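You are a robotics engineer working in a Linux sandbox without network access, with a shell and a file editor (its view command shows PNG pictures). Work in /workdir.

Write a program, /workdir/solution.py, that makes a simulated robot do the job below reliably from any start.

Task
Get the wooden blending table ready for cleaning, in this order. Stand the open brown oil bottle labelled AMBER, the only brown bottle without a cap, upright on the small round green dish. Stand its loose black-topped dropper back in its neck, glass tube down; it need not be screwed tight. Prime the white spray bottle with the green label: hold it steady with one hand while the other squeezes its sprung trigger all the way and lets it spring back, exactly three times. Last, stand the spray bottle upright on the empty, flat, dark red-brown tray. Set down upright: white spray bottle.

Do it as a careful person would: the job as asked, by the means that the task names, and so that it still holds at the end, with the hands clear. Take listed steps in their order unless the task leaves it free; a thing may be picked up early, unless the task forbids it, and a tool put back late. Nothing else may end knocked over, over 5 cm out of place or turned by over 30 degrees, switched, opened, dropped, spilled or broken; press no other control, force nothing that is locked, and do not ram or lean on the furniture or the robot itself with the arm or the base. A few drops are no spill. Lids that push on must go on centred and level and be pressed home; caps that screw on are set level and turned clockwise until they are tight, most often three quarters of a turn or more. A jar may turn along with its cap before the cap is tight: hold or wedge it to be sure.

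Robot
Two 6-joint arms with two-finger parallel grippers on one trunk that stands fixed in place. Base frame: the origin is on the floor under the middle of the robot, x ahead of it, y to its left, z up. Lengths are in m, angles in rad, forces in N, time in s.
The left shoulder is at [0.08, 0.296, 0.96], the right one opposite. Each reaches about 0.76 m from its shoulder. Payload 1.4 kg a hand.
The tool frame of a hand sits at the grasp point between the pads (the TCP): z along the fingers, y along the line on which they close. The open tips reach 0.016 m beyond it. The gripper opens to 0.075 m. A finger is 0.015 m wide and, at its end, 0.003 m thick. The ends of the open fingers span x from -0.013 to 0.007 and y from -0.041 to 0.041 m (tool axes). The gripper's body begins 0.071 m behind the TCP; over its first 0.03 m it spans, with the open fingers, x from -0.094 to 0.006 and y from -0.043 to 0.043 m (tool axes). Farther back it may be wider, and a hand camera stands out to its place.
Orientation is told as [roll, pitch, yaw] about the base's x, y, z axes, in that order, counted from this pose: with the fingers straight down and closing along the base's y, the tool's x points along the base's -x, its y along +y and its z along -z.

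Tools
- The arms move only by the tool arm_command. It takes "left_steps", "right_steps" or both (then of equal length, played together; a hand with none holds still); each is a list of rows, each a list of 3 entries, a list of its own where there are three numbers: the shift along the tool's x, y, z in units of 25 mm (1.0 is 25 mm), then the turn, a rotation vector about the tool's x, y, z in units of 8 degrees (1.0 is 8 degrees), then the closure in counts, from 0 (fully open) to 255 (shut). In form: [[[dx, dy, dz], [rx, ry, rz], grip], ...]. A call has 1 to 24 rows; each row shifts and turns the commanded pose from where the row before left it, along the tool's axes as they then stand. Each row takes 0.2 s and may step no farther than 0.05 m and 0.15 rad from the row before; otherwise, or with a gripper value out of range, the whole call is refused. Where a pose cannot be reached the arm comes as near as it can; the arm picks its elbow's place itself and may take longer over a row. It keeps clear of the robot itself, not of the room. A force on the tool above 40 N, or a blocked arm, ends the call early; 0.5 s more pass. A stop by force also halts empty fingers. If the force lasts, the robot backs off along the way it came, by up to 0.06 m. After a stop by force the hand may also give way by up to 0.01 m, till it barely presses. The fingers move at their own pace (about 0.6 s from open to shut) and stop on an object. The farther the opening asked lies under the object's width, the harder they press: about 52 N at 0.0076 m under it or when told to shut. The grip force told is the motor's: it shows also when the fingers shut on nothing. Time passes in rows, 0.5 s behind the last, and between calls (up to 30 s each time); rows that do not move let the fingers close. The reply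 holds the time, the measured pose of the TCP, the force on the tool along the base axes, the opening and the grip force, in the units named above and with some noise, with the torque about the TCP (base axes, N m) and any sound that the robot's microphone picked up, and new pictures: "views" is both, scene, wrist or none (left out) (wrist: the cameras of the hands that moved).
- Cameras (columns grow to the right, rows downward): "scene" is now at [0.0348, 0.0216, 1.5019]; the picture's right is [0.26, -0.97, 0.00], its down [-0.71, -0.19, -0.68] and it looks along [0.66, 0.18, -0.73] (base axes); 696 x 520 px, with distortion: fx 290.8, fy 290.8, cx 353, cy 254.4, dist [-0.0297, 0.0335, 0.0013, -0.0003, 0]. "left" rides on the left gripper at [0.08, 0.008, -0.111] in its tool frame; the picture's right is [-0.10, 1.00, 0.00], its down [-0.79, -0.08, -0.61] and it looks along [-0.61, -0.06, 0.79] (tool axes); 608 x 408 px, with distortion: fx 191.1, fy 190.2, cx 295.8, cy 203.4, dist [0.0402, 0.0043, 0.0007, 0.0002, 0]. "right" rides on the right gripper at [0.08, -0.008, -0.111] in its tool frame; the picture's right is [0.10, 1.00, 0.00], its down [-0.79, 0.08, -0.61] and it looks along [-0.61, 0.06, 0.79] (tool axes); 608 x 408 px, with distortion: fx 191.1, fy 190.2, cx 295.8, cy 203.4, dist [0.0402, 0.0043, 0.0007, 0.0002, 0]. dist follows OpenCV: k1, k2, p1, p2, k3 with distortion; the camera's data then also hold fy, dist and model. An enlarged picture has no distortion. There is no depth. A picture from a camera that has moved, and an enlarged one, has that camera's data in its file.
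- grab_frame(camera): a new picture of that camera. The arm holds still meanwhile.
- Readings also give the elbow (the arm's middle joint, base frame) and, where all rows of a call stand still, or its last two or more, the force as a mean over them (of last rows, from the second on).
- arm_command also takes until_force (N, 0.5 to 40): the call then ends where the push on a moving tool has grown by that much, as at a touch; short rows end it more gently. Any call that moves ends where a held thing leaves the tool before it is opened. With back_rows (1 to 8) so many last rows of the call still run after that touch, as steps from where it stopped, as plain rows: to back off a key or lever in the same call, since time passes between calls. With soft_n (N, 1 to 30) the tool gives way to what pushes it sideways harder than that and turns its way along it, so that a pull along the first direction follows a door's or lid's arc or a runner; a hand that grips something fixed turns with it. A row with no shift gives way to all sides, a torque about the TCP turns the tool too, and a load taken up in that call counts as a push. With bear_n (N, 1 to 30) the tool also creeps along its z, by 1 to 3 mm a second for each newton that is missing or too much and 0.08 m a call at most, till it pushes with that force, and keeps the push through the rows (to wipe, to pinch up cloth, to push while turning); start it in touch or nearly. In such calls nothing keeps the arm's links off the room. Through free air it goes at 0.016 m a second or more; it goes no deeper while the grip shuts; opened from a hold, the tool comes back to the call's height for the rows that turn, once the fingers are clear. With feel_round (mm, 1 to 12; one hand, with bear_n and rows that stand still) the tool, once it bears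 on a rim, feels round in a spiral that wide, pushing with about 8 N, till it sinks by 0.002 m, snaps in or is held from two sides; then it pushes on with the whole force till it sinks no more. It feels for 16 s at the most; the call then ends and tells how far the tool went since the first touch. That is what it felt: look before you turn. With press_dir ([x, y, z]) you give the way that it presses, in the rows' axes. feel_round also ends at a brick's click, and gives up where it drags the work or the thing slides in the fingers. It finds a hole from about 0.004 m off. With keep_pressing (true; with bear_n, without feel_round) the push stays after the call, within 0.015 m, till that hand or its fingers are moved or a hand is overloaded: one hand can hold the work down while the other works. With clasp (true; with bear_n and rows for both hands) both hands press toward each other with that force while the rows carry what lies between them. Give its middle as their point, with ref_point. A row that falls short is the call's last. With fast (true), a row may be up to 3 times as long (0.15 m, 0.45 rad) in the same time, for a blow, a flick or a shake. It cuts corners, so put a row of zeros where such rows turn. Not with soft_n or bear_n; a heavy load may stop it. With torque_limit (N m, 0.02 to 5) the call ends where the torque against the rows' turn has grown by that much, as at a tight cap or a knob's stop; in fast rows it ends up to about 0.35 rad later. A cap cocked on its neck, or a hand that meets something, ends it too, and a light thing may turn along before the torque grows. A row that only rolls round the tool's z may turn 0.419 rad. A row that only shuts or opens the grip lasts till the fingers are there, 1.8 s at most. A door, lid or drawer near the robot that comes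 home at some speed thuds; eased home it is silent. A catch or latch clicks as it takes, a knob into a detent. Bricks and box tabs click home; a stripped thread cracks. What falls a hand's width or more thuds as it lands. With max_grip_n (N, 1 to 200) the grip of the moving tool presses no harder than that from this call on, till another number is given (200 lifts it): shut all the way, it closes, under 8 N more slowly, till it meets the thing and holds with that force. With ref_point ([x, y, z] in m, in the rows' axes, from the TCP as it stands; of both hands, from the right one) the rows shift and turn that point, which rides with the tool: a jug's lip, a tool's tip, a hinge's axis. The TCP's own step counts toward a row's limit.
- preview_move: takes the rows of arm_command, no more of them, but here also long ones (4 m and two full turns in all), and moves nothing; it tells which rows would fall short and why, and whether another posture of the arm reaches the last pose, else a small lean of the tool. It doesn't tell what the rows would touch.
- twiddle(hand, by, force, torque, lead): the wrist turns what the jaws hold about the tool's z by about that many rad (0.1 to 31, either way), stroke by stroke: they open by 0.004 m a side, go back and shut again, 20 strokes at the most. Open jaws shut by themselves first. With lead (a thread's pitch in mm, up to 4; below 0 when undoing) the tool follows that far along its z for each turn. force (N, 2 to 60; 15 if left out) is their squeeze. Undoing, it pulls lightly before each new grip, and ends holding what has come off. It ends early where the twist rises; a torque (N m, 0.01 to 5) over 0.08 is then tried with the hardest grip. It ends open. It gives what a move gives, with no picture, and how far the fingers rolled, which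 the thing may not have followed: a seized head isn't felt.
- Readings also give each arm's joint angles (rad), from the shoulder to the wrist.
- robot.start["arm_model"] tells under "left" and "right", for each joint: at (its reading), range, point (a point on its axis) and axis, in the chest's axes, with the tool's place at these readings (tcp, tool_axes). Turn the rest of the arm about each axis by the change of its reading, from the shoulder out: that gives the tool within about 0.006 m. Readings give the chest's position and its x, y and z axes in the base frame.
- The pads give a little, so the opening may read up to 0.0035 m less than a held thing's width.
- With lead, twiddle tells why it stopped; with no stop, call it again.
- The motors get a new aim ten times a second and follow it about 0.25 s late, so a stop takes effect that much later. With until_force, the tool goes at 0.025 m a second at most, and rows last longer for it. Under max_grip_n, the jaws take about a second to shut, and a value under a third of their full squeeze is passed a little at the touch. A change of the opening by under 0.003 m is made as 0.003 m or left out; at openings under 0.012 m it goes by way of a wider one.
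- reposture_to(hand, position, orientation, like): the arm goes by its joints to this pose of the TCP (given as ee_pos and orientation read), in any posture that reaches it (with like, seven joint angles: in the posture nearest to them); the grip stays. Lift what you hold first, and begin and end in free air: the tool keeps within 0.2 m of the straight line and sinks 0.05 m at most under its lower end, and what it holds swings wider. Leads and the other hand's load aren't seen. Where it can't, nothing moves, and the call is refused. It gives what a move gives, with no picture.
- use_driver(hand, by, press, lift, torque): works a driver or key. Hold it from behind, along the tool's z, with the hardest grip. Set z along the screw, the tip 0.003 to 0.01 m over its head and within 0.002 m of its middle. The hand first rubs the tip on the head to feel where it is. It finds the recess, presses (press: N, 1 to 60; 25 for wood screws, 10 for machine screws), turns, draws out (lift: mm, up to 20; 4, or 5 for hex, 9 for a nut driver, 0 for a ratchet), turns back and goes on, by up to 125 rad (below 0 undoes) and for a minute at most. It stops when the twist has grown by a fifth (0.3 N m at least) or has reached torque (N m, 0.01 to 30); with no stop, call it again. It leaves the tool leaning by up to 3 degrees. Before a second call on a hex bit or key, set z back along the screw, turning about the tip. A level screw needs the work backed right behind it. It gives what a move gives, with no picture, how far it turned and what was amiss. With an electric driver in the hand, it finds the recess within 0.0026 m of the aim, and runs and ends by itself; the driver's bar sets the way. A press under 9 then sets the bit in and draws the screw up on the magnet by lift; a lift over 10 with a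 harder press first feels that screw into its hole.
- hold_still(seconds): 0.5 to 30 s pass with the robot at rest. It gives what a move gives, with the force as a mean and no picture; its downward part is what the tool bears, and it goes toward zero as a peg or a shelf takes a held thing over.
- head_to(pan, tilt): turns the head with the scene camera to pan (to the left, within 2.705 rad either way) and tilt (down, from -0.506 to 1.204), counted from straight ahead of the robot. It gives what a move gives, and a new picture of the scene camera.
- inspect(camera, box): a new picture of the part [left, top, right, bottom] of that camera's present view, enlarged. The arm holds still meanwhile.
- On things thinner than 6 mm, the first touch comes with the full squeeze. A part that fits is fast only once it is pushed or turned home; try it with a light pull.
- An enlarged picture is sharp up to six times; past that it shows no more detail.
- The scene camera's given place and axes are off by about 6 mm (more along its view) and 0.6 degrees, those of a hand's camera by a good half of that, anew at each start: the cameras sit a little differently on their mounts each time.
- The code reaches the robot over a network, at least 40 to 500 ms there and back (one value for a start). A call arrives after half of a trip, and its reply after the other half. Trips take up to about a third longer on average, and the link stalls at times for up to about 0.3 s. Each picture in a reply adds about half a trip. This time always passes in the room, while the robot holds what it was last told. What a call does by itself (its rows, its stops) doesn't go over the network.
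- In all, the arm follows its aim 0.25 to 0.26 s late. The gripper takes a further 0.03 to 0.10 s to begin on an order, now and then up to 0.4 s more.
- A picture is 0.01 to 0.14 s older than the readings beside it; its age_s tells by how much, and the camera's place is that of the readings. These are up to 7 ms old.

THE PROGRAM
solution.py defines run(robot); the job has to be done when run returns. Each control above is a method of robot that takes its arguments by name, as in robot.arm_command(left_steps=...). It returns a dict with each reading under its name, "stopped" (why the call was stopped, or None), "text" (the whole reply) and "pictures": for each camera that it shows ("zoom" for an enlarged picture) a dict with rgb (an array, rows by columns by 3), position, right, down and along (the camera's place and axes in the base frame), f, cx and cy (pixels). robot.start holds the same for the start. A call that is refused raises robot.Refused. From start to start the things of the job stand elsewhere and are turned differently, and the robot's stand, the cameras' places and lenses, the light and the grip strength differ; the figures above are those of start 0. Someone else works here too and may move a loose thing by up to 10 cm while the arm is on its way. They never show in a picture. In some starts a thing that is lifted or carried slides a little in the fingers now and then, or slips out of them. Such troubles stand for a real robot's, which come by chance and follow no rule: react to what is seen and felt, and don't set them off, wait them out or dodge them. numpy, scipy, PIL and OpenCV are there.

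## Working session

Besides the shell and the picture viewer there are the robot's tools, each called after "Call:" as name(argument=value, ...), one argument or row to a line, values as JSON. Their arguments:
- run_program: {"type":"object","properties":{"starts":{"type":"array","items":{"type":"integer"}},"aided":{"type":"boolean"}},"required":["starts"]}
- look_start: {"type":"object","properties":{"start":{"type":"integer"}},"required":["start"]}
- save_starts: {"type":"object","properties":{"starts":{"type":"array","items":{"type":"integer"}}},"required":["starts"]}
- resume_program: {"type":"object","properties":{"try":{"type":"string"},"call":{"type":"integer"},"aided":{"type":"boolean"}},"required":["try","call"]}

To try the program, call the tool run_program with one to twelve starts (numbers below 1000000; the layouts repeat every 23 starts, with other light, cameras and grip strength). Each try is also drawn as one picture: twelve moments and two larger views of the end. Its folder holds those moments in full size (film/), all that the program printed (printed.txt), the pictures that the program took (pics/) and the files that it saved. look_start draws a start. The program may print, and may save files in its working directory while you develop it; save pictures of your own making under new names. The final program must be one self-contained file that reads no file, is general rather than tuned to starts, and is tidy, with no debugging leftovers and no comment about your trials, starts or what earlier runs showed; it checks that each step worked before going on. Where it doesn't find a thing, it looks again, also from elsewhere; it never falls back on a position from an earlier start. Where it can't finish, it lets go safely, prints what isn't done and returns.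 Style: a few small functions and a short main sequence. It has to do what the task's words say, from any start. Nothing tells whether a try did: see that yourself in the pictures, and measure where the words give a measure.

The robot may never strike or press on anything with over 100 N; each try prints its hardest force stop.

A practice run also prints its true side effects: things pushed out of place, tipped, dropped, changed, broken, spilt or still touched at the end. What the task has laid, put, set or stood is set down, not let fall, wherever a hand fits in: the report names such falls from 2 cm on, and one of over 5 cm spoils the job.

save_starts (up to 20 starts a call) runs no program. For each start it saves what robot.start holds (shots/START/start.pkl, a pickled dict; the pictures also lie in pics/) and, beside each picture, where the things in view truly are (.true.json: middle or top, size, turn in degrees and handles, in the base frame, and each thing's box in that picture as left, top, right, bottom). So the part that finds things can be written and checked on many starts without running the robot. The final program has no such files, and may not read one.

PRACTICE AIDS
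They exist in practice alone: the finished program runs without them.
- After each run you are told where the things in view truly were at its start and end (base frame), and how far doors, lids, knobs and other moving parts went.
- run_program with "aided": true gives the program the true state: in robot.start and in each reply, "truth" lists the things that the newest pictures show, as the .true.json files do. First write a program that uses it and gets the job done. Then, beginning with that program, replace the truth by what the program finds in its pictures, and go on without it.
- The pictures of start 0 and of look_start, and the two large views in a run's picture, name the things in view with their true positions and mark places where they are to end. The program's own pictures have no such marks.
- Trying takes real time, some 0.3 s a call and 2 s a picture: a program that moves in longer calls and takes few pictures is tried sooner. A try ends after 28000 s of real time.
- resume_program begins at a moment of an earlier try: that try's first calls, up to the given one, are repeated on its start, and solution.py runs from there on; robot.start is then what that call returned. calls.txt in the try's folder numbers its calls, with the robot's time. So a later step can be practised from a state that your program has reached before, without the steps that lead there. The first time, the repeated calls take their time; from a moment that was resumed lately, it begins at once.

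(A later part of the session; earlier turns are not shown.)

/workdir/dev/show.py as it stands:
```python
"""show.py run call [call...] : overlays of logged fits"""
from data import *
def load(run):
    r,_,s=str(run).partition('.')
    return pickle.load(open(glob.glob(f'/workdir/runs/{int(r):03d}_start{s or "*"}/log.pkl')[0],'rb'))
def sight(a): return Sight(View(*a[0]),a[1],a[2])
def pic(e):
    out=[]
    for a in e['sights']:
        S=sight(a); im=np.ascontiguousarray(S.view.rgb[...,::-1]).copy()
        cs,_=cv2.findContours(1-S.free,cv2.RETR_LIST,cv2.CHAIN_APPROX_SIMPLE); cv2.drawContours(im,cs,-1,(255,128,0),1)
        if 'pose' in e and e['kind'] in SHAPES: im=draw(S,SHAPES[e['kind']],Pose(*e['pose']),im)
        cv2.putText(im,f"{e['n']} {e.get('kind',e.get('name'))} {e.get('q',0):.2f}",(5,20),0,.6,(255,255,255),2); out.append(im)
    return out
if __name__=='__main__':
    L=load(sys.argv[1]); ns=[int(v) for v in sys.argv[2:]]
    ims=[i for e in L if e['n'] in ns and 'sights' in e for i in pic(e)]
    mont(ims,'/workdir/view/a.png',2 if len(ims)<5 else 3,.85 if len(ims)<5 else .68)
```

```bash
cd /workdir && cat src/80_main* dev/hook.py dev/res.py dev/build.sh
```

```text
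# ---------------------------------------------------------------- choosing where things go

def seats(bench, target):
    """The poses in which a thing may stand on or in its target, and what each costs."""
    askew = np.tile(np.arange(-15, 16, 5), 2) * DEG if target == "tray" else 0 * AROUND
    turns = askew + np.repeat([0, np.pi], 7) if target == "tray" else AROUND
    foot, axes = bench.things[target]
    return [Pose(foot + SEAT[target] * UP, axes @ rot(UP * turn)) for turn in turns], 3 * np.abs(askew)


def hidden_place(bench):
    """A point of the table that the spray bottle hides from the head."""
    return bench.things["spray"].p * [1.4, 1.4, 1]


def shadow(bench):
    """A block for whatever may stand behind the spray bottle, as long as a thing is missing."""
    if len(bench.things) == len(SHAPES) or "spray" not in bench.things:
        return []
    foot = bench.things["spray"].p
    return [(*(foot + 0.28 * level(bearing(foot)))[:2], bearing(foot), 0.17, 0.02, 0.02, TABLE, TABLE + 0.11)]


def free_spots(bench, kind):
    """Poses on the bare table, well away from its edge and from the other things."""
    blocks, radius = bench.blocks(kind) + shadow(bench), 0.075 if kind == "spray" else 0.05
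    points = [(x, y) for x in np.arange(bench.edge + 0.07, 0.62, 0.03) for y in np.arange(-0.24, 0.25, 0.03)
              if gaps(np.array([(x, y, TABLE + z, radius) for z in (-0.02, 0.05)]), blocks).min() > 0]
    return [standing(point, yaw) for point in points for yaw in YAWS.get(kind, AROUND)]


def plan_move(bench, kind, goals, costs, target=None):
    onto = blocks_of(target, bench.things[target]) if target else []
    blocks = bench.blocks(kind, target) + (shadow(bench) if kind == "spray" else [])
    return plan_carry(bench.arms, kind, bench.things[kind], goals, costs, blocks, onto)


def onward_merits(bench, poses):
    """For each pose of the spray bottle, how well it can be taken from there to the tray."""
    blocks, best = bench.blocks("spray", "tray"), np.full(len(poses), -np.inf)
    for arm in bench.arms:
        for grasp in GRASPS["spray"]:
            put = put_merits(arm, "spray", grasp, seats(bench, "tray")[0], blocks).max()
            if put > -np.inf:
                best = np.maximum(best, put + put_merits(arm, "spray", grasp, poses, blocks) - grasp.cost)
    return best


def nearness(poses, a, b):
    """For each pose, 1 if it stands on the line from a to b, down to 0 at some distance from it."""
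    points, way = np.array([pose.p - a for pose in poses])[:, :2], (b - a)[:2]
    share = (points @ way / (way @ way + 1e-9)).clip(0, 1)
    return ramp(np.linalg.norm(points - share[:, None] * way, axis=1), 0.24, 0.06)


# ---------------------------------------------------------------- the steps

def new_seat(load, target):
    """Find the target again and choose a seat on it that suits the grasp, or None."""
    bench = load.bench
    bench.survey([target])
    if target not in bench.seen:
        load.carry_over(load.source, target)
        bench.survey([target])
    if target not in bench.things:
        return None
    goals, costs = seats(bench, target)
    merits = put_merits(load.arm, load.kind, load.grasp, goals, bench.blocks(target)) - costs
    return goals[merits.argmax()] if merits.max() > -np.inf else None


def carry(bench, plan, target=None):
    """Take a thing to its goal; if that can't be done, put it back."""
    if not plan:
        raise Setback("there is no way to reach and carry the thing")
    arm, kind, grasp, goal = plan
    take_hold(bench, arm, kind, grasp)
    load = Load(bench, arm, kind, grasp)
    for attempt in range(7):
        try:
            load.lift()
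            if attempt and target:
                goal = new_seat(load, target)
            if not goal or attempt > 3:
                goal, target = load.source, None
            load.set_down(goal, target)
            break
        except Setback as trouble:
            if not arm.holding:
                raise
            print(trouble)
    if target == "bottle":
        settle(bench, arm, grasp_stance(grasp, goal))
    let_go(bench, arm)


def clear_away(bench, kind):
    """Stand the spray bottle where it neither hides nor hinders the other things, least of all this one."""
    where = {other: bench.things[other].p if other in bench.things else hidden_place(bench) for other in SHAPES}
    spots = free_spots(bench, "spray")
    costs = 8 * np.max([nearness(spots, 0 * UP, where[other]) for other in ("bottle", "dish", "dropper")], 0)
    for other in {kind, "dropper"}:
        ends = np.array([where[other], where["dish"]])
        base = min((arm.base for arm in bench.arms), key=lambda base: np.linalg.norm(ends - base, axis=1).max())
        lines = [ends, (base, ends[0]), (base, ends[1])]
        costs += (10 if other == kind else 5) * np.max([nearness(spots, *line) for line in lines], 0)
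    bench.tried.append(bench.things["spray"])
    costs += 8 * np.array([any(apart(spot, tried) < 0.05 for tried in bench.tried) for spot in spots])
    costs -= 0.3 * priming_merits(bench.arms, spots, bench.blocks("spray"))[0].clip(-1)
    carry(bench, plan_move(bench, "spray", spots, costs))
    bench.clearings += 1


def restand_spray(bench):
    """Stand the spray bottle where both hands can prime it and from where it can go to the tray."""
    spots = free_spots(bench, "spray")
    merits = np.array([-2 * apart(spot, bench.things["spray"]) for spot in spots])
    if bench.strokes < 3:
        merits += priming_merits(bench.arms, spots, bench.blocks("spray"))[0]
    keep = np.argsort(-merits)[:400 if bench.strokes < 3 else None]
    spots, merits = [spots[k] for k in keep], merits[keep]
    if "tray" in bench.things:
        merits += 0.5 * onward_merits(bench, spots).clip(-4)
    carry(bench, plan_move(bench, "spray", spots, -merits))


def search(bench, kind):
    """Look for a thing with the hands' cameras."""
    for arm in bench.arms:
        for heading in (-30 * DEG * np.sign(arm.base[1]), 0):
            travel(bench, arm, np.r_[arm.base + 0.24 * level(heading) + 0.19 * UP, heading, 40 * DEG])
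            found = bench.find(bench.cameras[arm], bench.cameras[arm].look(), kind)
            travel(bench, arm, arm.home)
            if found:
                return
    raise Setback(f"the {kind} is not to be seen")


def bring(bench, kind, target):
    """Put a thing onto or into its target, or else do what must come before that."""
    missing = [other for other in (SHAPES if kind == "bottle" else (kind, target)) if other not in bench.things]
    may_clear = kind != "spray" and "spray" in bench.things and bench.clearings < 3
    if missing and may_clear and not bench.clearings:
        return clear_away(bench, kind)
    for other in missing:
        search(bench, other)
    plan = plan_move(bench, kind, *seats(bench, target), target)
    if plan:
        carry(bench, plan, target)
    elif may_clear:
        clear_away(bench, kind)
    elif kind == "spray":
        restand_spray(bench)
    else:
        spots = free_spots(bench, kind)
        costs = np.array([10 * (abs(spot.p[1]) + apart(spot, bench.things[target])) for spot in spots])
        carry(bench, plan_move(bench, kind, spots, costs))


def seat_dropper(bench):
    if not placed(bench, "dropper", "bottle"):
        return bring(bench, "dropper", "bottle")
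    goals, blocks = seats(bench, "bottle")[0], bench.blocks("dropper", "bottle")
    luck, grasp = np.random.default_rng(), GRASPS["dropper"][72]
    merits = np.array([put_merits(arm, "dropper", grasp, goals, blocks) + 2 * luck.random(len(goals)) for arm in bench.arms])
    if merits.max() == -np.inf:
        raise Setback("the dropper is out of reach")
    side, k = np.unravel_index(merits.argmax(), merits.shape)
    arm, stance = bench.arms[side], grasp_stance(grasp, goals[k])
    close_in(bench, arm, "bottle", grasp, raised(stance, 0.004))
    settle(bench, arm, stance)
    let_go(bench, arm)


def prime(bench):
    """One hand holds the body while the other pinches the trigger against the collar and lets it spring back."""
    if "spray" not in bench.things:
        search(bench, "spray")
    (merit_here,), (way,) = priming_merits(bench.arms, [bench.things["spray"]], bench.blocks("spray"))
    if merit_here < 1.3:
        return restand_spray(bench)
    holder, hold, squeezer, pinch = way
    take_hold(bench, holder, "spray", hold)
    close_in(bench, squeezer, "spray", pinch, grasp_stance(pinch, bench.things["spray"]))
    while bench.strokes < 3:
        full = squeezer.jaws(0, pinch.force) or abs(squeezer.width - pinch.width) < 0.002
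        if not (squeezer.jaws(OPEN) or full):
            raise Setback("the trigger did not go all the way")
        bench.strokes += 1
    let_go(bench, squeezer)
    let_go(bench, holder)


def placed(bench, kind, target):
    """Whether a thing stood on or in its target when both were last seen."""
    if kind in bench.things and target in bench.things:
        local = within(bench.things[target], bench.things[kind])
        base = place(local, SHAPES["spray"][0][1][:48])
        bench.placed[kind] = (np.abs(base[:, :2]) < [0.069, 0.049]).all() if target == "tray" else np.hypot(*local.p[:2]) < 0.021
    return bench.placed.get(kind, False)


def withdraw(bench):
    """Open the hands, the higher one first, and take them clear of the table."""
    for arm in sorted(bench.arms, key=lambda arm: -arm.pose.p[2]):
        for _ in range(2):
            try:
                if arm.grasp or np.linalg.norm(arm.pose.p - arm.home[:3]) > 0.06:
                    let_go(bench, arm)
                break
            except Setback as trouble:
                print(trouble)


TURNS = 16
STEPS = [
    ("stand the bottle on the dish", lambda b: placed(b, "bottle", "dish"), lambda b: bring(b, "bottle", "dish")),
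    ("stand the dropper in the neck", lambda b: placed(b, "dropper", "bottle") and b.seated, seat_dropper),
    ("prime the spray bottle", lambda b: b.strokes == 3, prime),
    ("stand the spray bottle on the tray", lambda b: placed(b, "spray", "tray"), lambda b: bring(b, "spray", "tray")),
]


def run(robot):
    bench = Bench(robot)
    for arm in bench.arms:
        leave_start(arm)
    for turns_left in range(TURNS, -1, -1):
        bench.survey()
        to_do = [(name, act) for name, done, act in STEPS if not done(bench)]
        if not to_do or not turns_left:
            break
        try:
            to_do[0][1](bench)
        except Setback as trouble:
            print(trouble)
            withdraw(bench)
    print("Not done: " + "; ".join(name for name, _ in to_do) if to_do else "Done.")


# ================= DEV HOOK
import pickle, time as _time
np.set_printoptions(precision=3, suppress=True, linewidth=170)
LOG = []; TRUTH = {}; _KEY = {'dropper bottle':'bottle','card dish':'dish','dropper cap':'dropper','trigger bottle of glass cleaner':'spray','card tray':'tray'}
_HALF = dict(bottle=.0465, dish=.005, dropper=.055, spray=.135, tray=.006)
class Spy:
    def __init__(s, robot): s.robot = robot; s.start = robot.start; s.Refused = robot.Refused; s.n = 0; s.t = 0; s.note(robot.start)
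    def note(s, r):
        s.t = r.get('time_s', s.t)
        if r.get('pictures'):
            new = {}
            for t in r.get('truth', []) or []:
                k = 'trigger' if t['name'] == 'spray bottle trigger' else _KEY.get(t['name'])
                if k: new.setdefault(k, []).append(t)
            TRUTH.update(new)
            for P in r['pictures'].values(): P['call'] = s.n
    def __getattr__(s, name):
        def call(**k):
            r = getattr(s.robot, name)(**k); s.n += 1; s.note(r)
            if name == 'arm_command':
                side = 'left' if 'left_steps' in k else 'right'
                LOG.append(dict(what='cmd', n=s.n, side=side, rows=k.get(side+'_steps'), r={a:b for a,b in r.items() if a not in ('pictures','truth')}))
                pass
            if r.get('stopped') or r.get('heard'): say('TEXT', r.get('heard'), r.get('stopped'))
            return r
        return call
def true_of(k, p):
    return min(TRUTH.get(k) or [dict(centre=[np.nan]*3, yaw=0, tilt=0)], key=lambda t: np.linalg.norm(np.array(t['centre'])-p))
def off(k, pose):
    t = true_of(k, pose.p)
    return f"-true {((place(pose, _HALF[k]*UP)-t['centre'])*1000).round(1)} lean {lean(pose)/DEG:.1f}/{t['tilt']}" + (f" yaw {yaw_of(pose)/DEG:.0f}/{t['yaw']%360-180:.0f}" if k in YAWS else '')
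OUT = open('log.txt', 'w')
def say(*a): print(f'#{SPY.n} t{SPY.t:.0f}', *a, flush=True, file=OUT)
_vinit = View.__init__
def _v(self, picture, turn=np.eye(3), shift=np.zeros(3)):
    _vinit(self, picture, turn, shift); self.args = (picture, turn, shift)
View.__init__ = _v
_sinit = Sight.__init__
def _s(self, view, wood, covers=()):
    _sinit(self, view, wood, covers); self.args = (view.args, wood, list(covers))
Sight.__init__ = _s
def _plain(p): return None if p is None else (p.p, p.R)
_locate = locate; _fit = fit; _DEPTH = [0]
def _kind(shape): return next((k for k, v in SHAPES.items() if v is shape), '?')
def locate(sight, kind, guess, reach, **k):
    _DEPTH[0] += 1; pose, q = _locate(sight, kind, guess, reach, **k); _DEPTH[0] -= 1
    LOG.append(dict(what='locate', n=SPY.n, sights=[sight.args], kind=kind, guess=_plain(guess), reach=reach, k=k, pose=_plain(pose), q=q, truth=dict(TRUTH)))
    say(f'  locate {kind} q{q:.2f} -guess', ((pose.p-guess.p)*1000).round(1), off(kind, pose))
    return pose, q
def fit(sights, shape, guess, spread, start=None, lines=()):
    pose, q = _fit(sights, shape, guess, spread, start, lines)
    if not _DEPTH[0]:
        kind = _kind(shape)
        LOG.append(dict(what='fit', n=SPY.n, sights=[s.args for s in sights], kind=kind, guess=_plain(guess), spread=spread, start=_plain(start), lines=[(s.args, l) for s, l in lines], pose=_plain(pose), q=q, truth=dict(TRUTH)))
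        say(f'  fit {kind} q{q:.2f} -guess', ((pose.p-guess.p)*1000).round(1), off(kind, pose))
    return pose, q
_lower = Load.lower
def _l(self, goal):
    say('lower from', ((self.pose.p-goal.p)*1000).round(1))
    try: _lower(self, goal)
    finally: say('lowered to', ((self.pose.p-goal.p)*1000).round(1))
Load.lower = _l
_jaws = Arm.jaws
def _j(self, opening, force=30):
    heard = _jaws(self, opening, force)
    if force == PINCHES[0].force or getattr(self, 'pinched', 0):
        self.pinched = force == PINCHES[0].force
        if 'truth' in self.robot.start:
            self.robot.grab_frame(camera=self.side); t = true_of('spray', self.pose.p)
            say('PINCH', self.width, TRUTH.get('trigger', [{}])[0].get('now'), t['centre'], t['tilt'], t['yaw'])
    if opening == 0: say('shut', self.side, self.width, self.reply[self.side+'_gripper_force'], 'shift', (self.shift*1000).round(1), 'turn', (rotvec(self.turn)/DEG).round(1))
    return heard
Arm.jaws = _j
_tube = tube_line
def tube_line(sight, pose, reach):
    r = _tube(sight, pose, reach); d = ((r[1]-sight.view.pixels(place(pose, r[0])))*r[2]).sum(1)
    say('  tube px', d[[0,-1]].round(1), 'sure', r[3].mean().round(2)); return r
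_sight = Load.sight
def _ls(self, target, reach):
    _sight(self, target, reach)
    if target:
        a, b = true_of(self.kind, self.pose.p), true_of(target, self.pose.p)
        est = place(self.pose, _HALF[self.kind]*UP) - self.bench.things[target].p - _HALF[target]*UP
        say('REL est', (est*1000).round(1), 'err', ((est-np.array(a['centre'])+b['centre'])*1000).round(1))
Load.sight = _ls
_carry = carry
def carry(bench, plan, target=None):
    if plan: say('PLAN', plan.kind, '->', target, plan.arm.side, f'z{plan.grasp.height} p{plan.grasp.pitch/DEG:.0f} h{(yaw_of(bench.things[plan.kind])+plan.grasp.heading)/DEG:.0f}->{(yaw_of(plan.goal)+plan.grasp.heading)/DEG:.0f}', bench.things[plan.kind].p[:2], plan.goal.p[:2])
    _carry(bench, plan, target)
_survey = Bench.survey
def _sv(self, *a):
    _survey(self, *a); say('SURVEY', 'unseen', [k for k in SHAPES if k not in self.seen], 'gone', [k for k in SHAPES if k not in self.things], 'edge', round(self.edge, 3), 'clutter', len(self.clutter))
    LOG.append(dict(what='state', n=SPY.n, things={k: _plain(p) for k, p in self.things.items()}, clutter=self.clutter, edge=self.edge, truth=dict(TRUTH)))
Bench.survey = _sv
_cd = collar_down
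def collar_down(bench, arm):
    r = _cd(bench, arm); p = bench.things['bottle'].p; a, b = true_of('dropper', p), true_of('bottle', p)
    say('COLLAR', r, 'true', ((np.array(a['centre']) - b['centre']) * 1000).round(), a['tilt'], b['tilt']); return r
_si = sight_in
def sight_in(bench, arm, kind, reach):
    _si(bench, arm, kind, reach)
    if reach > .02: say('HAND', arm.side, 'shift', (arm.shift*1000).round(1), 'turn', (rotvec(arm.turn)/DEG).round(1))
_fm = Camera.find_mount
def _m(self, view):
    _DEPTH[0] += 1; _fm(self, view); _DEPTH[0] -= 1; say('MOUNT', self.name, (self.offset*1000).round(1))
Camera.find_mount = _m
_init = Setback.__init__
def _sb(self, *a):
    _init(self, *a); say('SETBACK', *a)
Setback.__init__ = _sb
_run = run
def run(robot):
    global SPY
    SPY = Spy(robot)
    try: _run(SPY)
    except Exception:
        import traceback; print(traceback.format_exc()[-900:])
    finally:
        pickle.dump(LOG, open('log.pkl', 'wb'))
TURNS = 9


# resume support: take the finished steps from the truth
_binit = Bench.__init__
def _b(self, robot):
    _binit(self, robot)
    robot.grab_frame(camera='scene')
    d = np.array(TRUTH['dish'][0]['centre']); b = true_of('bottle', d); c = true_of('dropper', d)
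    if np.linalg.norm((b['centre'] - d)[:2]) < .02:
        self.things['bottle'] = Pose(np.array(b['centre']) - .0465 * UP, np.eye(3))
        if np.linalg.norm((c['centre'] - d)[:2]) < .02:
            self.things['dropper'] = shifted(self.things['bottle'], .02 * UP); self.seated = c['tilt'] < 4
Bench.__init__ = _b
def leave_start(arm): pass
#!/bin/bash
# build.sh [extra files]: solution.py = src + extras
cd /workdir; cat src/*.py "$@" > solution.py; python -m py_compile solution.py && wc -l solution.py
```

```bash
cd /workdir && cat src/20_view.py src/30_shapes.py src/40_fit.py src/45_find.py
```

```text
# ---------------------------------------------------------------- pictures

class View:
    """A picture with its camera; turn and shift correct the camera's told pose."""

    def __init__(self, picture, turn=np.eye(3), shift=np.zeros(3)):
        self.rgb = picture["rgb"]
        self.size = np.array(self.rgb.shape[1::-1])
        self.position = picture["position"] + shift
        self.axes = np.array([picture[k] for k in ("right", "down", "along")]) @ turn.T
        self.focal = np.array([picture["f"], picture.get("fy", picture["f"])])
        self.centre = np.array([picture["cx"], picture["cy"]])
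        self.dist = np.array(picture.get("dist", np.zeros(5)), float)

    def pixels(self, points):
        local = (points - self.position) @ self.axes.T
        xy = local[..., :2] / np.maximum(local[..., 2:], 1e-3)
        r2 = np.minimum((xy * xy).sum(-1, keepdims=True), 5)
        k1, k2, p1, p2, _ = self.dist
        swirl = np.array([p2, p1])
        xy = xy * (1 + k1 * r2 + k2 * r2 * r2 + 2 * (xy @ swirl)[..., None]) + swirl * r2
        return self.centre + self.focal * xy

    def rays(self, pixels):
        xy = (np.reshape(pixels, (-1, 1, 2)) - self.centre) / self.focal
        xy = cv2.undistortPoints(xy, np.eye(3), self.dist).reshape(-1, 2)
        return unit(np.c_[xy, np.ones(len(xy))] @ self.axes)

    def depth(self, points):
        return (points - self.position) @ self.axes[2]

    def shows(self, pixels):
        return ((pixels >= 0) & (pixels <= self.size - 1)).all(-1)


def sample(image, pixels):
    """The image's values at pixels (any shape by 2), interpolated."""
    flat = pixels.reshape(-1, 2).astype(np.float32)
    padded = np.resize(flat, (len(flat) // 1024 + 1, 1024, 2))
    values = cv2.remap(image, padded, None, cv2.INTER_LINEAR, borderMode=cv2.BORDER_REPLICATE)
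    return values.reshape(-1, *image.shape[2:])[:len(flat)].reshape(pixels.shape[:-1] + image.shape[2:])


def ramp(values, zero, one):
    return np.clip((values - zero) / (one - zero), 0, 1)


def table_grid(step):
    x, y = np.meshgrid(np.arange(0.28, 0.86, step), np.arange(-0.56, 0.66, step), indexing="ij")
    return np.stack([x, y, np.full_like(x, TABLE)], -1)


def wood_colour(view):
    """The table top's colour in this view, in a list that is empty if it isn't shown: the reference for all colours."""
    pixels = view.pixels(table_grid(0.01))
    seen = sample(view.rgb, pixels[view.shows(pixels)]).astype(float).reshape(-1, 3)
    wood = seen[(seen[:, 2] < 0.7 * seen[:, 0]) & (seen[:, 1] > 0.55 * seen[:, 0]) & (seen[:, 0] > 90)]
    return [np.median(wood, 0)] if len(wood) > 30 else []


def colour_maps(view, wood):
    """For each colour class, how well each pixel belongs to it (0 to 1)."""
    rgb = (cv2.GaussianBlur(view.rgb.astype(np.float32), (0, 0), 0.7) / wood * [1, 0.71, 0.45]).astype(np.float32)
    r, g, b = cv2.split(rgb + 0.02)
    green = ramp(g / r, 1.0, 1.12) * ramp(g, 0.12, 0.2) * ramp(b / g, 1.25, 1.1)
    maps = {
        "rgb": rgb,
        "dark": ramp(r, 0.55, 0.35) * (1 - green),
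        "black": ramp(r, 0.3, 0.17) * (1 - green),
        "green": green,
        "teal": ramp(g / r, 0.95, 1.15) * ramp(g, 0.07, 0.13) * ramp(b / r, 0.8, 1.0),
        "pale": ramp(b / r, 0.62, 0.76) * ramp(r, 0.4, 0.55) * (1 - green),
        "glaze": ramp(g / r, 0.87, 0.98) * ramp(g, 0.08, 0.15),
        "white": ramp(b / r, 0.55, 0.68) * ramp(g, 0.12, 0.25),
        "steel": ramp(b / r, 0.5, 0.65),
        "tray": np.maximum(ramp(g, 0.2, 0.13), ramp(g, 0.45, 0.35) * ramp(b / g, 0.68, 0.8)) * ramp(g / r, 1.1, 1.0),
        "dim": ramp(g, 0.47, 0.35) * ramp(r, 0.12, 0.2) * ramp(g / r, 1.02, 0.92),
    }
    maps["oil"] = np.maximum(maps["dark"], maps["pale"])
    maps["label"] = np.maximum(maps["dark"], maps["white"] * (1 - green))
    return maps


def squaring(view, free):
    """The turn of the view that makes the room's straight edges upright and square."""
    grey = (255 * (cv2.cvtColor(view.rgb, cv2.COLOR_RGB2GRAY) / 255) ** 0.7).astype(np.uint8)
    ends = cv2.createLineSegmentDetector().detect(grey)[0].reshape(-1, 2, 2)
    length = np.linalg.norm(ends[:, 0] - ends[:, 1], axis=1)
    keep = (length > 12) & (sample(free, ends.mean(1)) > 0)
    a, b = view.rays(ends[keep, 0]), view.rays(ends[keep, 1])
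    middle, normal, weight = unit(a + b), unit(np.cross(a, b)), np.sqrt(length[keep].clip(None, 80) / 20)

    def slants(x):
        return normal @ rot(x).T / np.sqrt((1 - (middle @ rot(x).T) ** 2).clip(0.05)) / DEG

    x = np.zeros(3)
    for scale in (5, 3, 2, 1.3, 1, 0.7):
        nearest = np.arange(len(normal)), np.abs(slants(x)).argmin(1)
        trust = weight / (1 + (slants(x)[nearest] / scale) ** 2)
        x = least_squares(lambda x: np.r_[trust * slants(x)[nearest], x / (4 * DEG)], x).x
    return rot(x)


# ---------------------------------------------------------------- the things' shapes
# Convex parts as point clouds; the origin is the middle of the foot, x along the nozzle.

def rings(*levels, power=2):
    """Stacked rings from (half length, half width, height) in mm; a higher power squares them."""
    a = np.arange(0, 360, 7.5) * DEG
    c, s = (np.sign(f) * np.abs(f) ** (2 / power) for f in (np.cos(a), np.sin(a)))
    return np.vstack([np.c_[x * c, y * s, np.full_like(a, z)] for x, y, z in levels]) / 1000


def turned(*profile):
    return rings(*[(r, r, z) for r, z in profile])


def slab(half, *corners):
    """A plate of the given half thickness with (x, z) corners, in mm."""
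    return np.array([(x, y, z) for x, z in corners for y in (-half, half)]) / 1000


SHAPES = {
    "bottle": [("label", turned((22.4, 14.1), (22.4, 54.4))),
               ("dark", turned((20.2, 0), (22.1, 2.5), (22.1, 14.1))),
               ("dark", turned((22.1, 54.4), (22.1, 62), (21.4, 67), (18.4, 72), (13.5, 76), (9.5, 78.5))),
               ("dark", turned((8.9, 78), (8.9, 93)))],
    "dropper": [("black", turned((13.15, 62.4), (13.15, 80.3), (11.6, 82.8))),
                ("black", turned((6.7, 82.8), (6.7, 95))),
                ("black", turned((6.7, 94), (7.5, 101.6), (6.2, 107.4), (2.5, 109.8)))],
    "dish": [("glaze", turned((39, 8.5), (39, 10)))],
    "tray": [("tray", rings((72.3, 52.3, 1), (74.5, 54.5, 7), (74.3, 54.3, 11.5), power=15))],
    "spray": [("white", rings((47, 25, 0), *[(51, 29, z) for z in (6, 40, 70, 100)], (47, 27.5, 120), (37, 23.5, 140), power=2.8)),
              ("white", rings((37, 23.5, 140), (24, 18, 160), (17, 15, 172), power=2.3)),
              ("white", turned((15, 172), (13, 182), (13, 208))),
              ("white", slab(11, (-37, 238), (-20, 238), (43, 248), (44, 268), (-22, 269), (-31, 261))),
              ("white", slab(11, (-40, 231), (-35, 226), (-20, 238), (-37, 238))),
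              ("teal", turned((16, 208), (16, 227))),
              ("teal", turned((10.5, 227), (10.5, 238))),
              ("teal", slab(5, (33.5, 245), (39.5, 246), (46, 222), (40, 222))),
              ("teal", slab(5, (40, 222), (46, 222), (44.5, 201), (38.5, 201))),
              ("teal", slab(7, (45, 252), (57, 252), (57, 267), (45, 267)))],
}


def middle_of(shape):
    return np.mean([cloud.mean(0) for _, cloud in shape], 0)


def place(pose, local):
    return pose.p + local @ pose.R.T


def standing(p, yaw=0.0):
    return Pose(np.array([p[0], p[1], TABLE]), rot(UP * yaw))


# ---------------------------------------------------------------- fitting outlines

def uncovered(view, covers):
    """The mask of the pixels that these convex clouds leave free."""
    free = np.ones(view.rgb.shape[:2], np.uint8)
    for cloud in covers:
        if view.depth(cloud).min() > 0.02:
            cv2.fillConvexPoly(free, cv2.convexHull(view.pixels(cloud).astype(np.int32)), 0)
    return free


class Sight:
    """A view with its colour maps and the mask of its free pixels."""

    def __init__(self, view, wood, covers=()):
        self.view, self.maps, self.free = view, colour_maps(view, wood), uncovered(view, covers)

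    def shows(self, pixels):
        return self.view.shows(pixels) & (sample(self.free, pixels) > 0)


def outline(view, shape, pose, count=50):
    """For each part: its colour, and the local points, pixels and outward normals of its visible outline."""
    hulls, toward = [], ((view.position - pose.p) @ pose.R) * [1, 1, 0]
    for colour, cloud in shape:
        pixels = view.pixels(place(pose, cloud)).astype(np.float32)
        near = np.flatnonzero((np.abs(pixels - view.size / 2) < 2 * view.size).all(1))
        if len(near) > 3:
            order = near[cv2.convexHull(pixels[near], returnPoints=False)[:, 0]]
            hulls.append((colour, cloud[order], pixels[order], cloud.mean(0)))
    spacing = min(sum(cv2.arcLength(h[2], True) for h in hulls) / (count * (1 + len(hulls))), 400 / count)
    parts = []
    for colour, corners, hull, _ in hulls:
        sides = np.roll(hull, -1, 0) - hull
        lengths = np.r_[0, np.cumsum(np.linalg.norm(sides, axis=1))]
        marks = np.arange(0, lengths[-1] - 0.1, spacing / (4 if colour == "teal" else 1))
        at = np.interp(marks, lengths, np.arange(len(lengths)))
        k, share = at.astype(int), (at % 1)[:, None]
        local = corners[k] + share * (np.roll(corners, -1, 0) - corners)[k]
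        pixels, normals = view.pixels(place(pose, local)), unit(sides[k][:, ::-1] * [1, -1])
        keep = (np.abs(pixels - view.size / 2) < 0.7 * view.size).all(1)
        for other_colour, _, other, middle in hulls:
            if other is not hull:
                beside = np.array([cv2.pointPolygonTest(other, q, False) < 0 for q in pixels + 2 * normals])
                keep &= beside | (((local - middle) @ toward > 0) & ([colour, other_colour].count("teal") == 1))
        if keep.any():
            parts.append((colour, local[keep], pixels[keep], normals[keep]))
    return parts


def slide(sight, shape, pose, reach):
    """Score and pose where the outline, slid across the picture by up to reach, best parts colour from ground."""
    view = sight.view
    metres = view.depth(place(pose, middle_of(shape))) / view.focal[0]
    steps = np.linspace(-reach, reach, 21) / metres
    shifts = np.stack(np.meshgrid(steps, steps), -1).reshape(-1, 1, 2)
    gap, contrasts, shown = max(2.0, steps[1] - steps[0]), [], []
    for colour, _, pixels, normals in outline(view, shape, pose, 25):
        at = pixels + shifts
        contrasts.append(sample(sight.maps[colour], at - gap * normals) - sample(sight.maps[colour], at + gap * normals))
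        shown.append(sight.shows(at))
    if not shown:
        return 0.0, pose
    shown = np.hstack(shown)
    score = (np.hstack(contrasts) * shown).mean(1) / shown.mean(1).clip(0.4)
    return score.max(), shifted(pose, shifts[score.argmax(), 0] @ view.axes[:2] * metres)


def edges(sight, shape, pose, width):
    """Outline points, the pixels of the nearby edges, the normals, and how sure each edge is."""
    offsets = np.arange(-np.ceil(2.5 * width) - 3, np.ceil(2.5 * width) + 4)
    found = [(np.zeros((0, 3)), np.zeros((0, 2)), np.zeros((0, 2)), np.zeros(0))]
    for colour, local, pixels, normals in outline(sight.view, shape, pose):
        line = pixels[:, None] + offsets[:, None] * normals[:, None]
        rgb, member = sample(sight.maps["rgb"], line), sample(sight.maps[colour], line)
        change = np.linalg.norm(rgb[:, 4:-2] - rgb[:, 2:-4], axis=2)
        own = member[:, :-6] * (1 - 0.7 * member[:, 6:]) * np.exp(-0.5 * (offsets[3:-3] / width) ** 2)
        weight = change ** 2 * own + 1e-9
        hit = pixels + normals * (weight @ offsets[3:-3] / weight.sum(1))[:, None]
        sure = (np.minimum(change / 0.1, 1) * own).max(1)
        seen = sight.shows(line[:, 1:-1]).all(1)
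        found.append((local[seen], hit[seen], normals[seen], sure[seen]))
    return [np.concatenate(column) for column in zip(*found)]


def tube_line(sight, pose, reach):
    """Like edges, for the middle of the dropper's faint glass tube: a ridge 6 mm wide that runs its whole length."""
    view, cell, half = sight.view, 0.00025, 11
    local = np.outer(np.linspace(0.009, 0.044, 36), UP)
    pixels = view.pixels(place(pose, local))
    normal = unit(pixels[-1] - pixels[0])[::-1] * [1, -1]
    across = normal * (cell * view.focal[0] / view.depth(place(pose, local)))[:, None]
    shifts, slants = np.arange(-int(reach / cell), int(reach / cell) + 1), np.arange(-12, 13)
    wide = shifts[-1] + slants[-1] + half + 2
    line = pixels[:, None] + np.arange(-wide, wide + 1)[:, None] * across[:, None]
    strip = cv2.GaussianBlur(np.log(sample(sight.maps["rgb"], line) + 0.05), (0, 0), 1.2, sigmaY=2)
    steps = (strip[:, 4:] - strip[:, :-4]) * sight.shows(line)[:, 2:-2, None]
    ridge = -(steps[:, :-2 * half] * steps[:, 2 * half:]).sum(2)
    ridge = np.sign(ridge) * np.tanh(np.sqrt(np.abs(ridge)) / 0.15)
    ways = shifts[:, None, None] + slants[:, None] * np.linspace(-1, 1, len(local))
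    scores = ridge[np.arange(len(local)), np.rint(ways).astype(int) + wide - half - 2].mean(2) - 0.001 * slants ** 2
    way = ways[np.unravel_index(scores.argmax(), scores.shape)]
    sure = ramp(scores.max(), 0.15, 0.3) * sight.shows(pixels)
    return local, pixels + way[:, None] * across, np.tile(normal, (len(local), 1)), sure


def fit(sights, shape, guess, spread, start=None, lines=()):
    """The pose that lays the outline on the pictures' edges, and the share of the outline that is confirmed.

    spread: how far the guess may be off, along x, y, z (m) and about them (rad). lines: more edges, with their sights.
    """
    middle, start = middle_of(shape), start or guess

    def pose_of(x):
        R = rot(x[3:]) @ guess.R
        return Pose(place(guess, middle) + x[:3] - R @ middle, R)

    def misses(x):
        pose = pose_of(x)
        off = [sure * ((sight.view.pixels(place(pose, local)) - hit) * normals).sum(1) / 4
               for sight, (local, hit, normals, sure) in found + list(lines)]
        return np.hstack(off + [x / spread])

    x = np.r_[place(start, middle) - place(guess, middle), rotvec(start.R @ guess.R.T)]
    for width in (8, 6, 4, 3, 2, 2):
        found = [(sight, edges(sight, shape, pose_of(x), width)) for sight in sights]
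        sureness = np.hstack([edge[3] for _, edge in found])
        if sureness.sum() < 12:
            return guess, 0.0
        x = least_squares(misses, x, x_scale=np.r_[[0.001] * 3, [0.01] * 3], max_nfev=6).x
    return pose_of(x), float(np.mean(sureness > 0.5))


# ---------------------------------------------------------------- finding things

def lattice(toward, across, heights):
    return np.stack(np.meshgrid(toward, across, heights), -1).reshape(-1, 3) / 1000


def arc(radii, height, half=180):
    a = np.linspace(-half, half, 12) * DEG
    return np.array([(r * np.cos(t), r * np.sin(t), height) for r in radii for t in a]) / 1000


# Colour, whether it is wanted, and points (toward the camera, across, up) where that is tested.
PROBES = {
    "bottle": [("dark", True, lattice(0, [-10, 0, 10], [68, 76])), ("dark", True, lattice(20, [-7, 0, 7], 5)),
               ("oil", True, lattice(0, [-14, 0, 14], [20, 35, 50])), ("oil", False, arc([33], 0, 80)),
               ("oil", False, lattice(0, [-30, 30, 0], [15, 45, 115]))],
    "dropper": [("black", True, lattice(0, [-6, 0, 6], [68, 74, 80])), ("black", True, lattice(0, 0, [92, 100])),
                ("oil", False, lattice(0, [-20, 20], [62, 72, 82])), ("oil", False, lattice(12, [-8, 0, 8], [40, 52]))],
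    "dish": [("green", True, arc([15, 30], 8)), ("green", False, arc([48], 8))],
    "tray": [("dim", True, arc([25, 48], 4)), ("dim", False, arc([100], 4))],
    "spray": [("pale", True, lattice(0, [-15, 0, 15], [105, 130, 150])), ("pale", True, lattice(0, 0, [180, 195, 260])),
              ("pale", True, lattice(22, [-8, 8], 3)), ("pale", False, lattice(0, [-28, 28], [185, 195])),
              ("pale", False, arc([60], 0, 70))],
}
YAWS = {"spray": np.arange(0, 360, 15) * DEG, "tray": np.arange(0, 180, 10) * DEG}


def candidates(sight, kind, most=5):
    """The places on the table where the colours best suit a standing thing of this kind."""
    spots = table_grid(0.004).reshape(-1, 3)
    score = np.ones(len(spots))
    for colour, wanted, points in PROBES[kind]:
        toward = unit((sight.view.position - spots) * [1, 1, 0])
        frames = np.stack([toward, np.cross(UP, toward), np.broadcast_to(UP, toward.shape)], 1)
        pixels = sight.view.pixels(spots[:, None] + points @ frames)
        values = sample(sight.maps[colour], pixels)
        score *= ((values if wanted else 1 - values) * sight.view.shows(pixels)).mean(1)
        spots, score = spots[score > 0.12], score[score > 0.12]
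        if not len(spots):
            return []
    best = []
    for spot in spots[np.argsort(-score)]:
        if len(best) < most and all(np.linalg.norm(spot - other) > 0.045 for other in best):
            best.append(spot)
    return best


def capped(sight, pose):
    """Whether this bottle wears a black cap where an open one shows its brown neck."""
    frame = Pose(pose.p, rot(UP * bearing(sight.view.position - pose.p)))
    neck, shoulder = (np.median(sample(sight.maps["rgb"][..., 0], sight.view.pixels(place(frame, points))))
                      for points in (lattice(8, range(-5, 6), range(85, 92)), lattice(19, range(-9, 10), range(62, 73))))
    return neck < 0.6 * shoulder


def front_edge(sight):
    """How far ahead the table top begins."""
    grid = table_grid(0.005)[:50, 50:170]
    off = np.median(sample(sight.maps["dim"], sight.view.pixels(grid)), 1) > 0.5
    return grid[np.flatnonzero(off).max() if off.any() else 0, 0, 0]


def clutter(sight, edge, known):
    """Blocks round the dark, tall things that stand on the table besides the known ones."""
    grid = table_grid(0.008)

    def share(colour, heights):
        return np.mean([sample(sight.maps[colour], sight.view.pixels(grid + h * UP)) for h in heights], 0)

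    solid = (share("dark", [0.004, 0.07, 0.08, 0.1]) > 0.75) & (share("oil", [0.02, 0.04, 0.055]) > 0.75)
    solid &= sight.view.shows(sight.view.pixels(grid)) & (grid[..., 0] > edge + 0.12)
    for kind, pose in known.items():
        solid &= np.linalg.norm((grid - pose.p)[..., :2], axis=2) > (0.1 if kind == "tray" else 0.055)
    fronts = [strip[marks] for strip, marks in zip(np.array_split(grid, 50, 1), np.array_split(solid, 50, 1))]
    return [(cells[0, 0] + 0.15, cells[:, 1].mean(), 0, 0.15, 0.012, 0.005, TABLE, TABLE + 0.13) for cells in fronts if len(cells) > 3]
```

```bash
cd /workdir && cat dev/p.sh dev/v8.py dev/tr.py dev/sh2.py; ls runs | tail -12; ls runs/023_start22 | head
```

```text
#!/bin/bash
# p.sh RUN [pattern]: key lines of a run's logs
D='PLAN|SETBACK|COLLAR|unseen \[.[a-z]|Error|TEXT [^c]'
for d in /workdir/runs/$(printf %03d $1)_*; do echo "== $d"; grep -E "${2:-$D}" $(ls $d/log.txt $d/printed.txt 2>/dev/null | head -1) | cut -c1-170; done
"""v8.py RUN a b side: command minus reading, relative to call a"""
from show import *
a,b,side=int(sys.argv[2]),int(sys.argv[3]),sys.argv[4]; C=None
for e in load(sys.argv[1]):
    if e['what']=='cmd' and a<=e['n']<=b and e['side']==side:
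        r=e['r']; R=Rotation.from_euler('xyz',r[side+'_orientation']).as_matrix()@FINGERS_DOWN; P=Pose(np.array(r[side+'_ee_pos']),R)
        if C is None: C=P
        else:
            for d,w,g in e['rows']: C=Pose(C.p+C.R@np.array(d)*.025,C.R@rot(np.array(w)*8*DEG))
        st=stance_of(P)
        print(e['n'],len(e['rows']),st[:3],(st[3:]/DEG).round(1),'slack',((C.p-P.p)*1000).round(1),(rotvec(P.R.T@C.R)/DEG).round(1),'F',r[side+'_force'],r[side+'_width'])
"""tr.py RUN.S kind: changes of the true pose"""
from show import *
L=load(sys.argv[1]); last=None
for e in L:
    T=e.get('truth',{}).get(sys.argv[2])
    if T:
        t=min(T,key=lambda t:t['centre'][0]+abs(t['centre'][2]-1)*0) if last is None else min(T,key=lambda t:np.linalg.norm(np.array(t['centre'])-last[:3]))
        v=np.r_[t['centre'],t['yaw']/1000,t['tilt']/1000]
        if last is None or np.abs(v-last).max()>.002: print(e['n'],v[:3],t['yaw'],t['tilt']); last=v
"""sh2.py RUN.START:call ... overlays across runs"""
from show import *
ims=[]
for a in sys.argv[1:]:
    r,ns=a.split(':'); L=load(r)
    for n in ns.split(','):
        es=[e for e in L if e['n']==int(n) and 'sights' in e]
        if es: ims+=pic(es[-1])
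mont(ims,'/workdir/view/a.png',2 if len(ims)<5 else 3,.85 if len(ims)<5 else .62)
022_start13
022_start14
022_start4
022_start8
023_start15
023_start16
023_start17
023_start18
023_start19
023_start20
023_start21
023_start22
calls.txt
film
film.png
log.pkl
log.txt
pics
printed.txt
solution.py
```

```bash
cd /workdir/dev && python v8.py 23.22 245 268 right; python v8.py 23.22 245 268 left; echo; python v8.py 23.22 390 410 right; python v8.py 23.22 390 410 left; echo; python v8.py 23.17 390 412 left; sed -n '/^#24[5-9]/,/^#27[5-9]/p' ../runs/023_start22/log.txt | cut -c1-200
```

```text
248 1 [ 0.522 -0.205  1.106] [12.8  1.3] slack [0. 0. 0.] [0. 0. 0.] F [3.8, 1.3, 1.1] 0.0559
249 1 [ 0.518 -0.206  1.115] [12.6  0.2] slack [ 0.1 -0.6 -3.3] [-0.   0.5 -0.1] F [3.3, -0.1, 2.1] 0.0559
252 9 [ 0.597 -0.191  1.113] [12.4  0.6] slack [ 3.3  0.9 -5.9] [-0.1  0.9 -0.1] F [-4.3, -0.7, -1.0] 0.0559
253 1 [ 0.601 -0.19   1.11 ] [12.4  0.9] slack [ 2.9  1.2 -4.3] [-0.2  0.9  0. ] F [-6.2, -0.8, -2.3] 0.0559
254 1 [ 0.601 -0.189  1.11 ] [12.5  0.8] slack [ 2.9  0.7 -4.8] [-0.1  0.9  0.1] F [-2.7, -0.8, 0.2] 0.0303
256 2 [ 0.601 -0.189  1.111] [12.6  2.1] slack [2.8 0.6 6.4] [-0.1 -0.3  0. ] F [-1.9, -0.7, -1.2] 0.0303
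257 2 [ 0.601 -0.189  1.112] [12.6  3. ] slack [ 2.3  0.1 16.6] [ 0.1 -2.5 -0. ] F [-3.0, -1.0, -4.7] 0.0303
258 2 [ 0.601 -0.188  1.112] [12.6  2.9] slack [ 1.8 -0.5 26.4] [ 0.2 -4.6  0. ] F [-0.7, -0.4, -3.3] 0.0303
259 2 [ 0.601 -0.19   1.113] [12.6  2.8] slack [ 1.4  0.2 36. ] [ 0.3 -6.6  0. ] F [3.5, 1.0, 0.8] 0.0303
260 2 [ 0.601 -0.189  1.113] [12.5  2.4] slack [ 1.4 -0.1 45.2] [ 0.3 -8.1  0. ] F [1.2, -0.7, -2.6] 0.0303
261 1 [ 0.601 -0.189  1.113] [12.4  2.2] slack [ 1.5 -0.2 54. ] [ 0.2 -9.4  0. ] F [3.2, -0.1, -4.2] 0.0303
262 1 [ 0.601 -0.189  1.114] [12.3  2.1] slack [ 1.7  0.  62.5] [  0.1 -10.6   0. ] F [3.3, 0.3, -2.9] 0.0303
263 1 [ 0.601 -0.189  1.114] [12.6  2.1] slack [ 1.7 -0.2 71. ] [  0.2 -11.9  -0. ] F [-3.0, -0.7, -5.3] 0.0303
264 1 [ 0.601 -0.189  1.114] [12.6  2.1] slack [ 1.8 -0.3 78.9] [  0.2 -13.2  -0. ] F [-5.0, -1.0, -8.9] 0.0303
265 1 [ 0.601 -0.19   1.115] [12.4  2.1] slack [ 1.6  0.3 86.5] [  0.1 -14.4  -0.1] F [-5.4, -1.4, -9.4] 0.0303
266 1 [ 0.601 -0.189  1.118] [12.5  1.8] slack [ 0.9 -0.1 90.4] [  0.1 -15.4  -0.3] F [-1.5, -0.6, -8.0] 0.0303
267 4 [ 0.602 -0.188  1.244] [ 12.2 -14.5] slack [ 0.1 -1.3  2.5] [-0.  -0.1  0.2] F [1.4, 0.7, -2.1] 0.0
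268 1 [ 0.602 -0.188  1.243] [ 12.1 -14.3] slack [-0.5 -0.7  3.2] [-0.1 -0.3  0.3] F [-1.3, -0.3, -0.5] 0.0555

393 1 [ 0.464 -0.126  1.111] [-16.7   0.6] slack [0. 0. 0.] [0. 0. 0.] F [-1.2, -0.4, -0.7] 0.0559
396 9 [ 0.54  -0.154  1.113] [-17.3   0.3] slack [ 2.1  3.1 -4.3] [-0.7  0.5 -0.3] F [-3.5, -2.3, -0.4] 0.0559
397 1 [ 0.541 -0.152  1.109] [-16.6   0.9] slack [ 2.4  3.1 -4.6] [-0.8  0.3  0.1] F [-4.8, -2.1, -1.7] 0.0559
398 1 [ 0.542 -0.151  1.108] [-16.3   1.1] slack [ 2.3  2.1 -3.8] [-0.5  0.1  0.5] F [-4.0, -2.0, -0.2] 0.0307
400 2 [ 0.542 -0.151  1.109] [-16.3   2.1] slack [2.  2.2 7.3] [-0.5 -0.8  0.8] F [-3.6, -0.9, -4.6] 0.0307
401 2 [ 0.542 -0.149  1.109] [-16.    2.7] slack [ 2.   1.1 18.1] [-0.2 -2.4  1.4] F [-1.4, -1.7, -1.4] 0.0307
402 2 [ 0.542 -0.15   1.11 ] [-16.    2.6] slack [ 1.8  0.5 28.2] [ 0.1 -3.8  2.5] F [-2.1, -1.3, -4.6] 0.0307
403 2 [ 0.542 -0.15   1.111] [-15.8   2.5] slack [ 1.3  0.3 37.9] [ 0.6 -5.2  4.2] F [-2.0, -1.4, -4.8] 0.0307
404 2 [ 0.542 -0.152  1.111] [-16.5   2.4] slack [ 1.2  1.6 47.3] [ 0.4 -6.5  6.4] F [-3.4, -2.0, -7.1] 0.0311
405 2 [ 0.541 -0.152  1.111] [-16.6   2.3] slack [ 1.2  2.9 56.4] [ 0.1 -7.6  8.6] F [0.3, -0.6, -4.6] 0.0311
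406 2 [ 0.541 -0.151  1.112] [-16.4   2.2] slack [ 1.3  3.4 64.5] [ 0.  -8.6 10.2] F [-0.4, -0.3, -7.8] 0.0311
407 2 [ 0.542 -0.151  1.114] [-16.4   1.8] slack [ 0.3  3.3 70.5] [-0.1 -9.3 11. ] F [-0.3, -0.1, -7.9] 0.0311
408 1 [ 0.543 -0.15   1.117] [-16.4   1.4] slack [-1.4  2.6 73.2] [-0.2 -9.6 11.2] F [-3.0, -1.9, -9.9] 0.0311
409 4 [ 0.545 -0.147  1.151] [-16.4   1.2] slack [-4.8 -0.8 75.3] [-0.3 -9.7 11.5] F [-0.7, 0.2, 0.6] 0.0007
410 1 [ 0.546 -0.148  1.156] [-17.1   0.2] slack [-5.6  0.2 70.3] [-1.  -8.6 10.3] F [0.7, 0.0, -0.2] 0.0559

393 2 [0.365 0.285 1.131] [-13.5  -3. ] slack [0. 0. 0.] [0. 0. 0.] F [1.3, -0.3, 1.9] 0.0554
396 9 [0.443 0.268 1.128] [-13.5  -2.4] slack [3.1 1.4 6.6] [-0.3 -0.8  0.6] F [-3.2, 0.1, -2.4] 0.0554
397 1 [0.446 0.269 1.136] [-13.1  -3.3] slack [3.3 1.1 5.5] [-0.2 -0.6  0.5] F [-3.2, 0.8, -3.7] 0.0554
398 1 [0.446 0.269 1.136] [-13.1  -3.4] slack [2.9 1.7 5.3] [-0.2 -0.5  0.9] F [-2.7, 0.6, 0.5] 0.0301
400 2 [0.447 0.268 1.137] [-13.2  -2.2] slack [ 2.7  2.2 16. ] [-0.3 -1.7  1.1] F [-1.9, -0.1, -4.6] 0.0301
401 2 [0.448 0.269 1.138] [-13.1  -1.3] slack [ 1.5  2.  25.7] [-0.3 -3.8  1.4] F [-0.2, -1.1, -5.1] 0.0301
402 2 [0.448 0.269 1.139] [-13.1  -1.4] slack [ 0.5  1.7 34.7] [-0.3 -5.9  1.8] F [1.0, -0.5, -1.4] 0.0301
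403 2 [0.448 0.269 1.14 ] [-13.1  -1.4] slack [-0.4  1.7 43.2] [-0.3 -7.8  2.3] F [2.3, -0.8, -0.9] 0.0301
404 2 [0.448 0.269 1.14 ] [-13.1  -1.6] slack [-1.5  1.6 51.5] [-0.3 -9.7  2.7] F [0.8, 0.4, -2.7] 0.0301
405 1 [0.448 0.269 1.14 ] [-13.1  -1.9] slack [-2.7  1.6 59.4] [ -0.3 -11.2   3.2] F [1.4, -0.7, -0.7] 0.0301
406 1 [0.448 0.268 1.141] [-13.2  -2.3] slack [-3.9  2.6 67. ] [ -0.3 -12.4   3.6] F [2.1, 0.6, -5.8] 0.0301
407 1 [0.448 0.269 1.141] [-13.3  -2.3] slack [-5.2  1.9 74.5] [ -0.5 -13.5   4. ] F [0.5, -1.7, -6.2] 0.0301
408 1 [0.448 0.269 1.141] [-12.9  -2.4] slack [-6.8  1.1 81.5] [ -0.3 -14.5   4.1] F [2.5, -0.1, -5.1] 0.0301
409 1 [0.448 0.269 1.141] [-12.9  -2.3] slack [-8.3  0.3 88.2] [ -0.2 -15.6   4.2] F [0.6, -0.2, -11.0] 0.0301
410 1 [0.448 0.269 1.143] [-13.2  -2.6] slack [-9.7  0.1 93.2] [ -0.3 -16.4   4.4] F [1.4, 0.4, -7.7] 0.0301
411 4 [0.435 0.268 1.267] [-12.7 -18.5] slack [1.4 1.2 7.2] [-0.5 -1.2  0.8] F [-1.0, -0.5, -2.1] 0.0
412 1 [0.435 0.267 1.266] [-12.5 -18.4] slack [1.4 1.5 7.8] [-0.3 -1.4  0.9] F [-0.7, 0.5, -0.7] 0.056
#245 t367   locate spray q0.79 -guess [ 0.5 -0.2 -0.3] -true [-2.4  5.9 -2. ] lean 0.2/0 yaw -48/-48
#247 t367   locate spray q0.35 -guess [-9.4 -2.1 -2.5] -true [-12.3   4.   -4.2] lean 0.2/0 yaw -48/-48
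#247 t367 HAND right shift [-5.6  6.1  2.4] turn [ 0.5 -0.7  1.4]
#251 t372   locate spray q0.39 -guess [-1.2  0.5  0.9] -true [-4.   6.5 -0.8] lean 0.2/0 yaw -48/-48
#254 t380 shut right 0.0303 43.1 shift [-4.4  5.7  1.5] turn [ 0.4 -0.9  1.3]
#255 t380   locate spray q0.73 -guess [ 0.4 -0.3 -0.3] -true [-2.5  5.7 -2. ] lean 0.2/0 yaw -48/-48
#255 t380   fit spray q0.83 -guess [ 7.  -2.7 -4.2] -true [ 3.5  3.7 -5.8] lean 0.4/0 yaw -48/-48
#255 t380   fit spray q0.83 -guess [ 7.  -2.6 -4.1] -true [ 3.5  3.7 -5.8] lean 0.4/0 yaw -48/-48
#267 t397 TEXT None stopped in row 4 (right hand): the held thing left the tool; the commanded pose is now the measured one
#267 t397 SETBACK the right hand has lost its hold
#272 t407   locate spray q0.81 -guess [-6.1 -6.8 -0.3] -true [-8.2  8.1 -0.3] lean 0.0/0 yaw -80/-81
#273 t407   locate dropper q0.58 -guess [-2.1  0.3 -0. ] -true [ 0.7  0.9 -1. ] lean 0.0/0
#274 t407   locate bottle q0.55 -guess [-2.   0.4  0. ] -true [ 1.3  1.  -0.4] lean 0.0/0
#275 t407   locate dish q0.99 -guess [-2.   0.4 -0. ] -true [-0.   1.2 -0. ] lean 0.0/0
```

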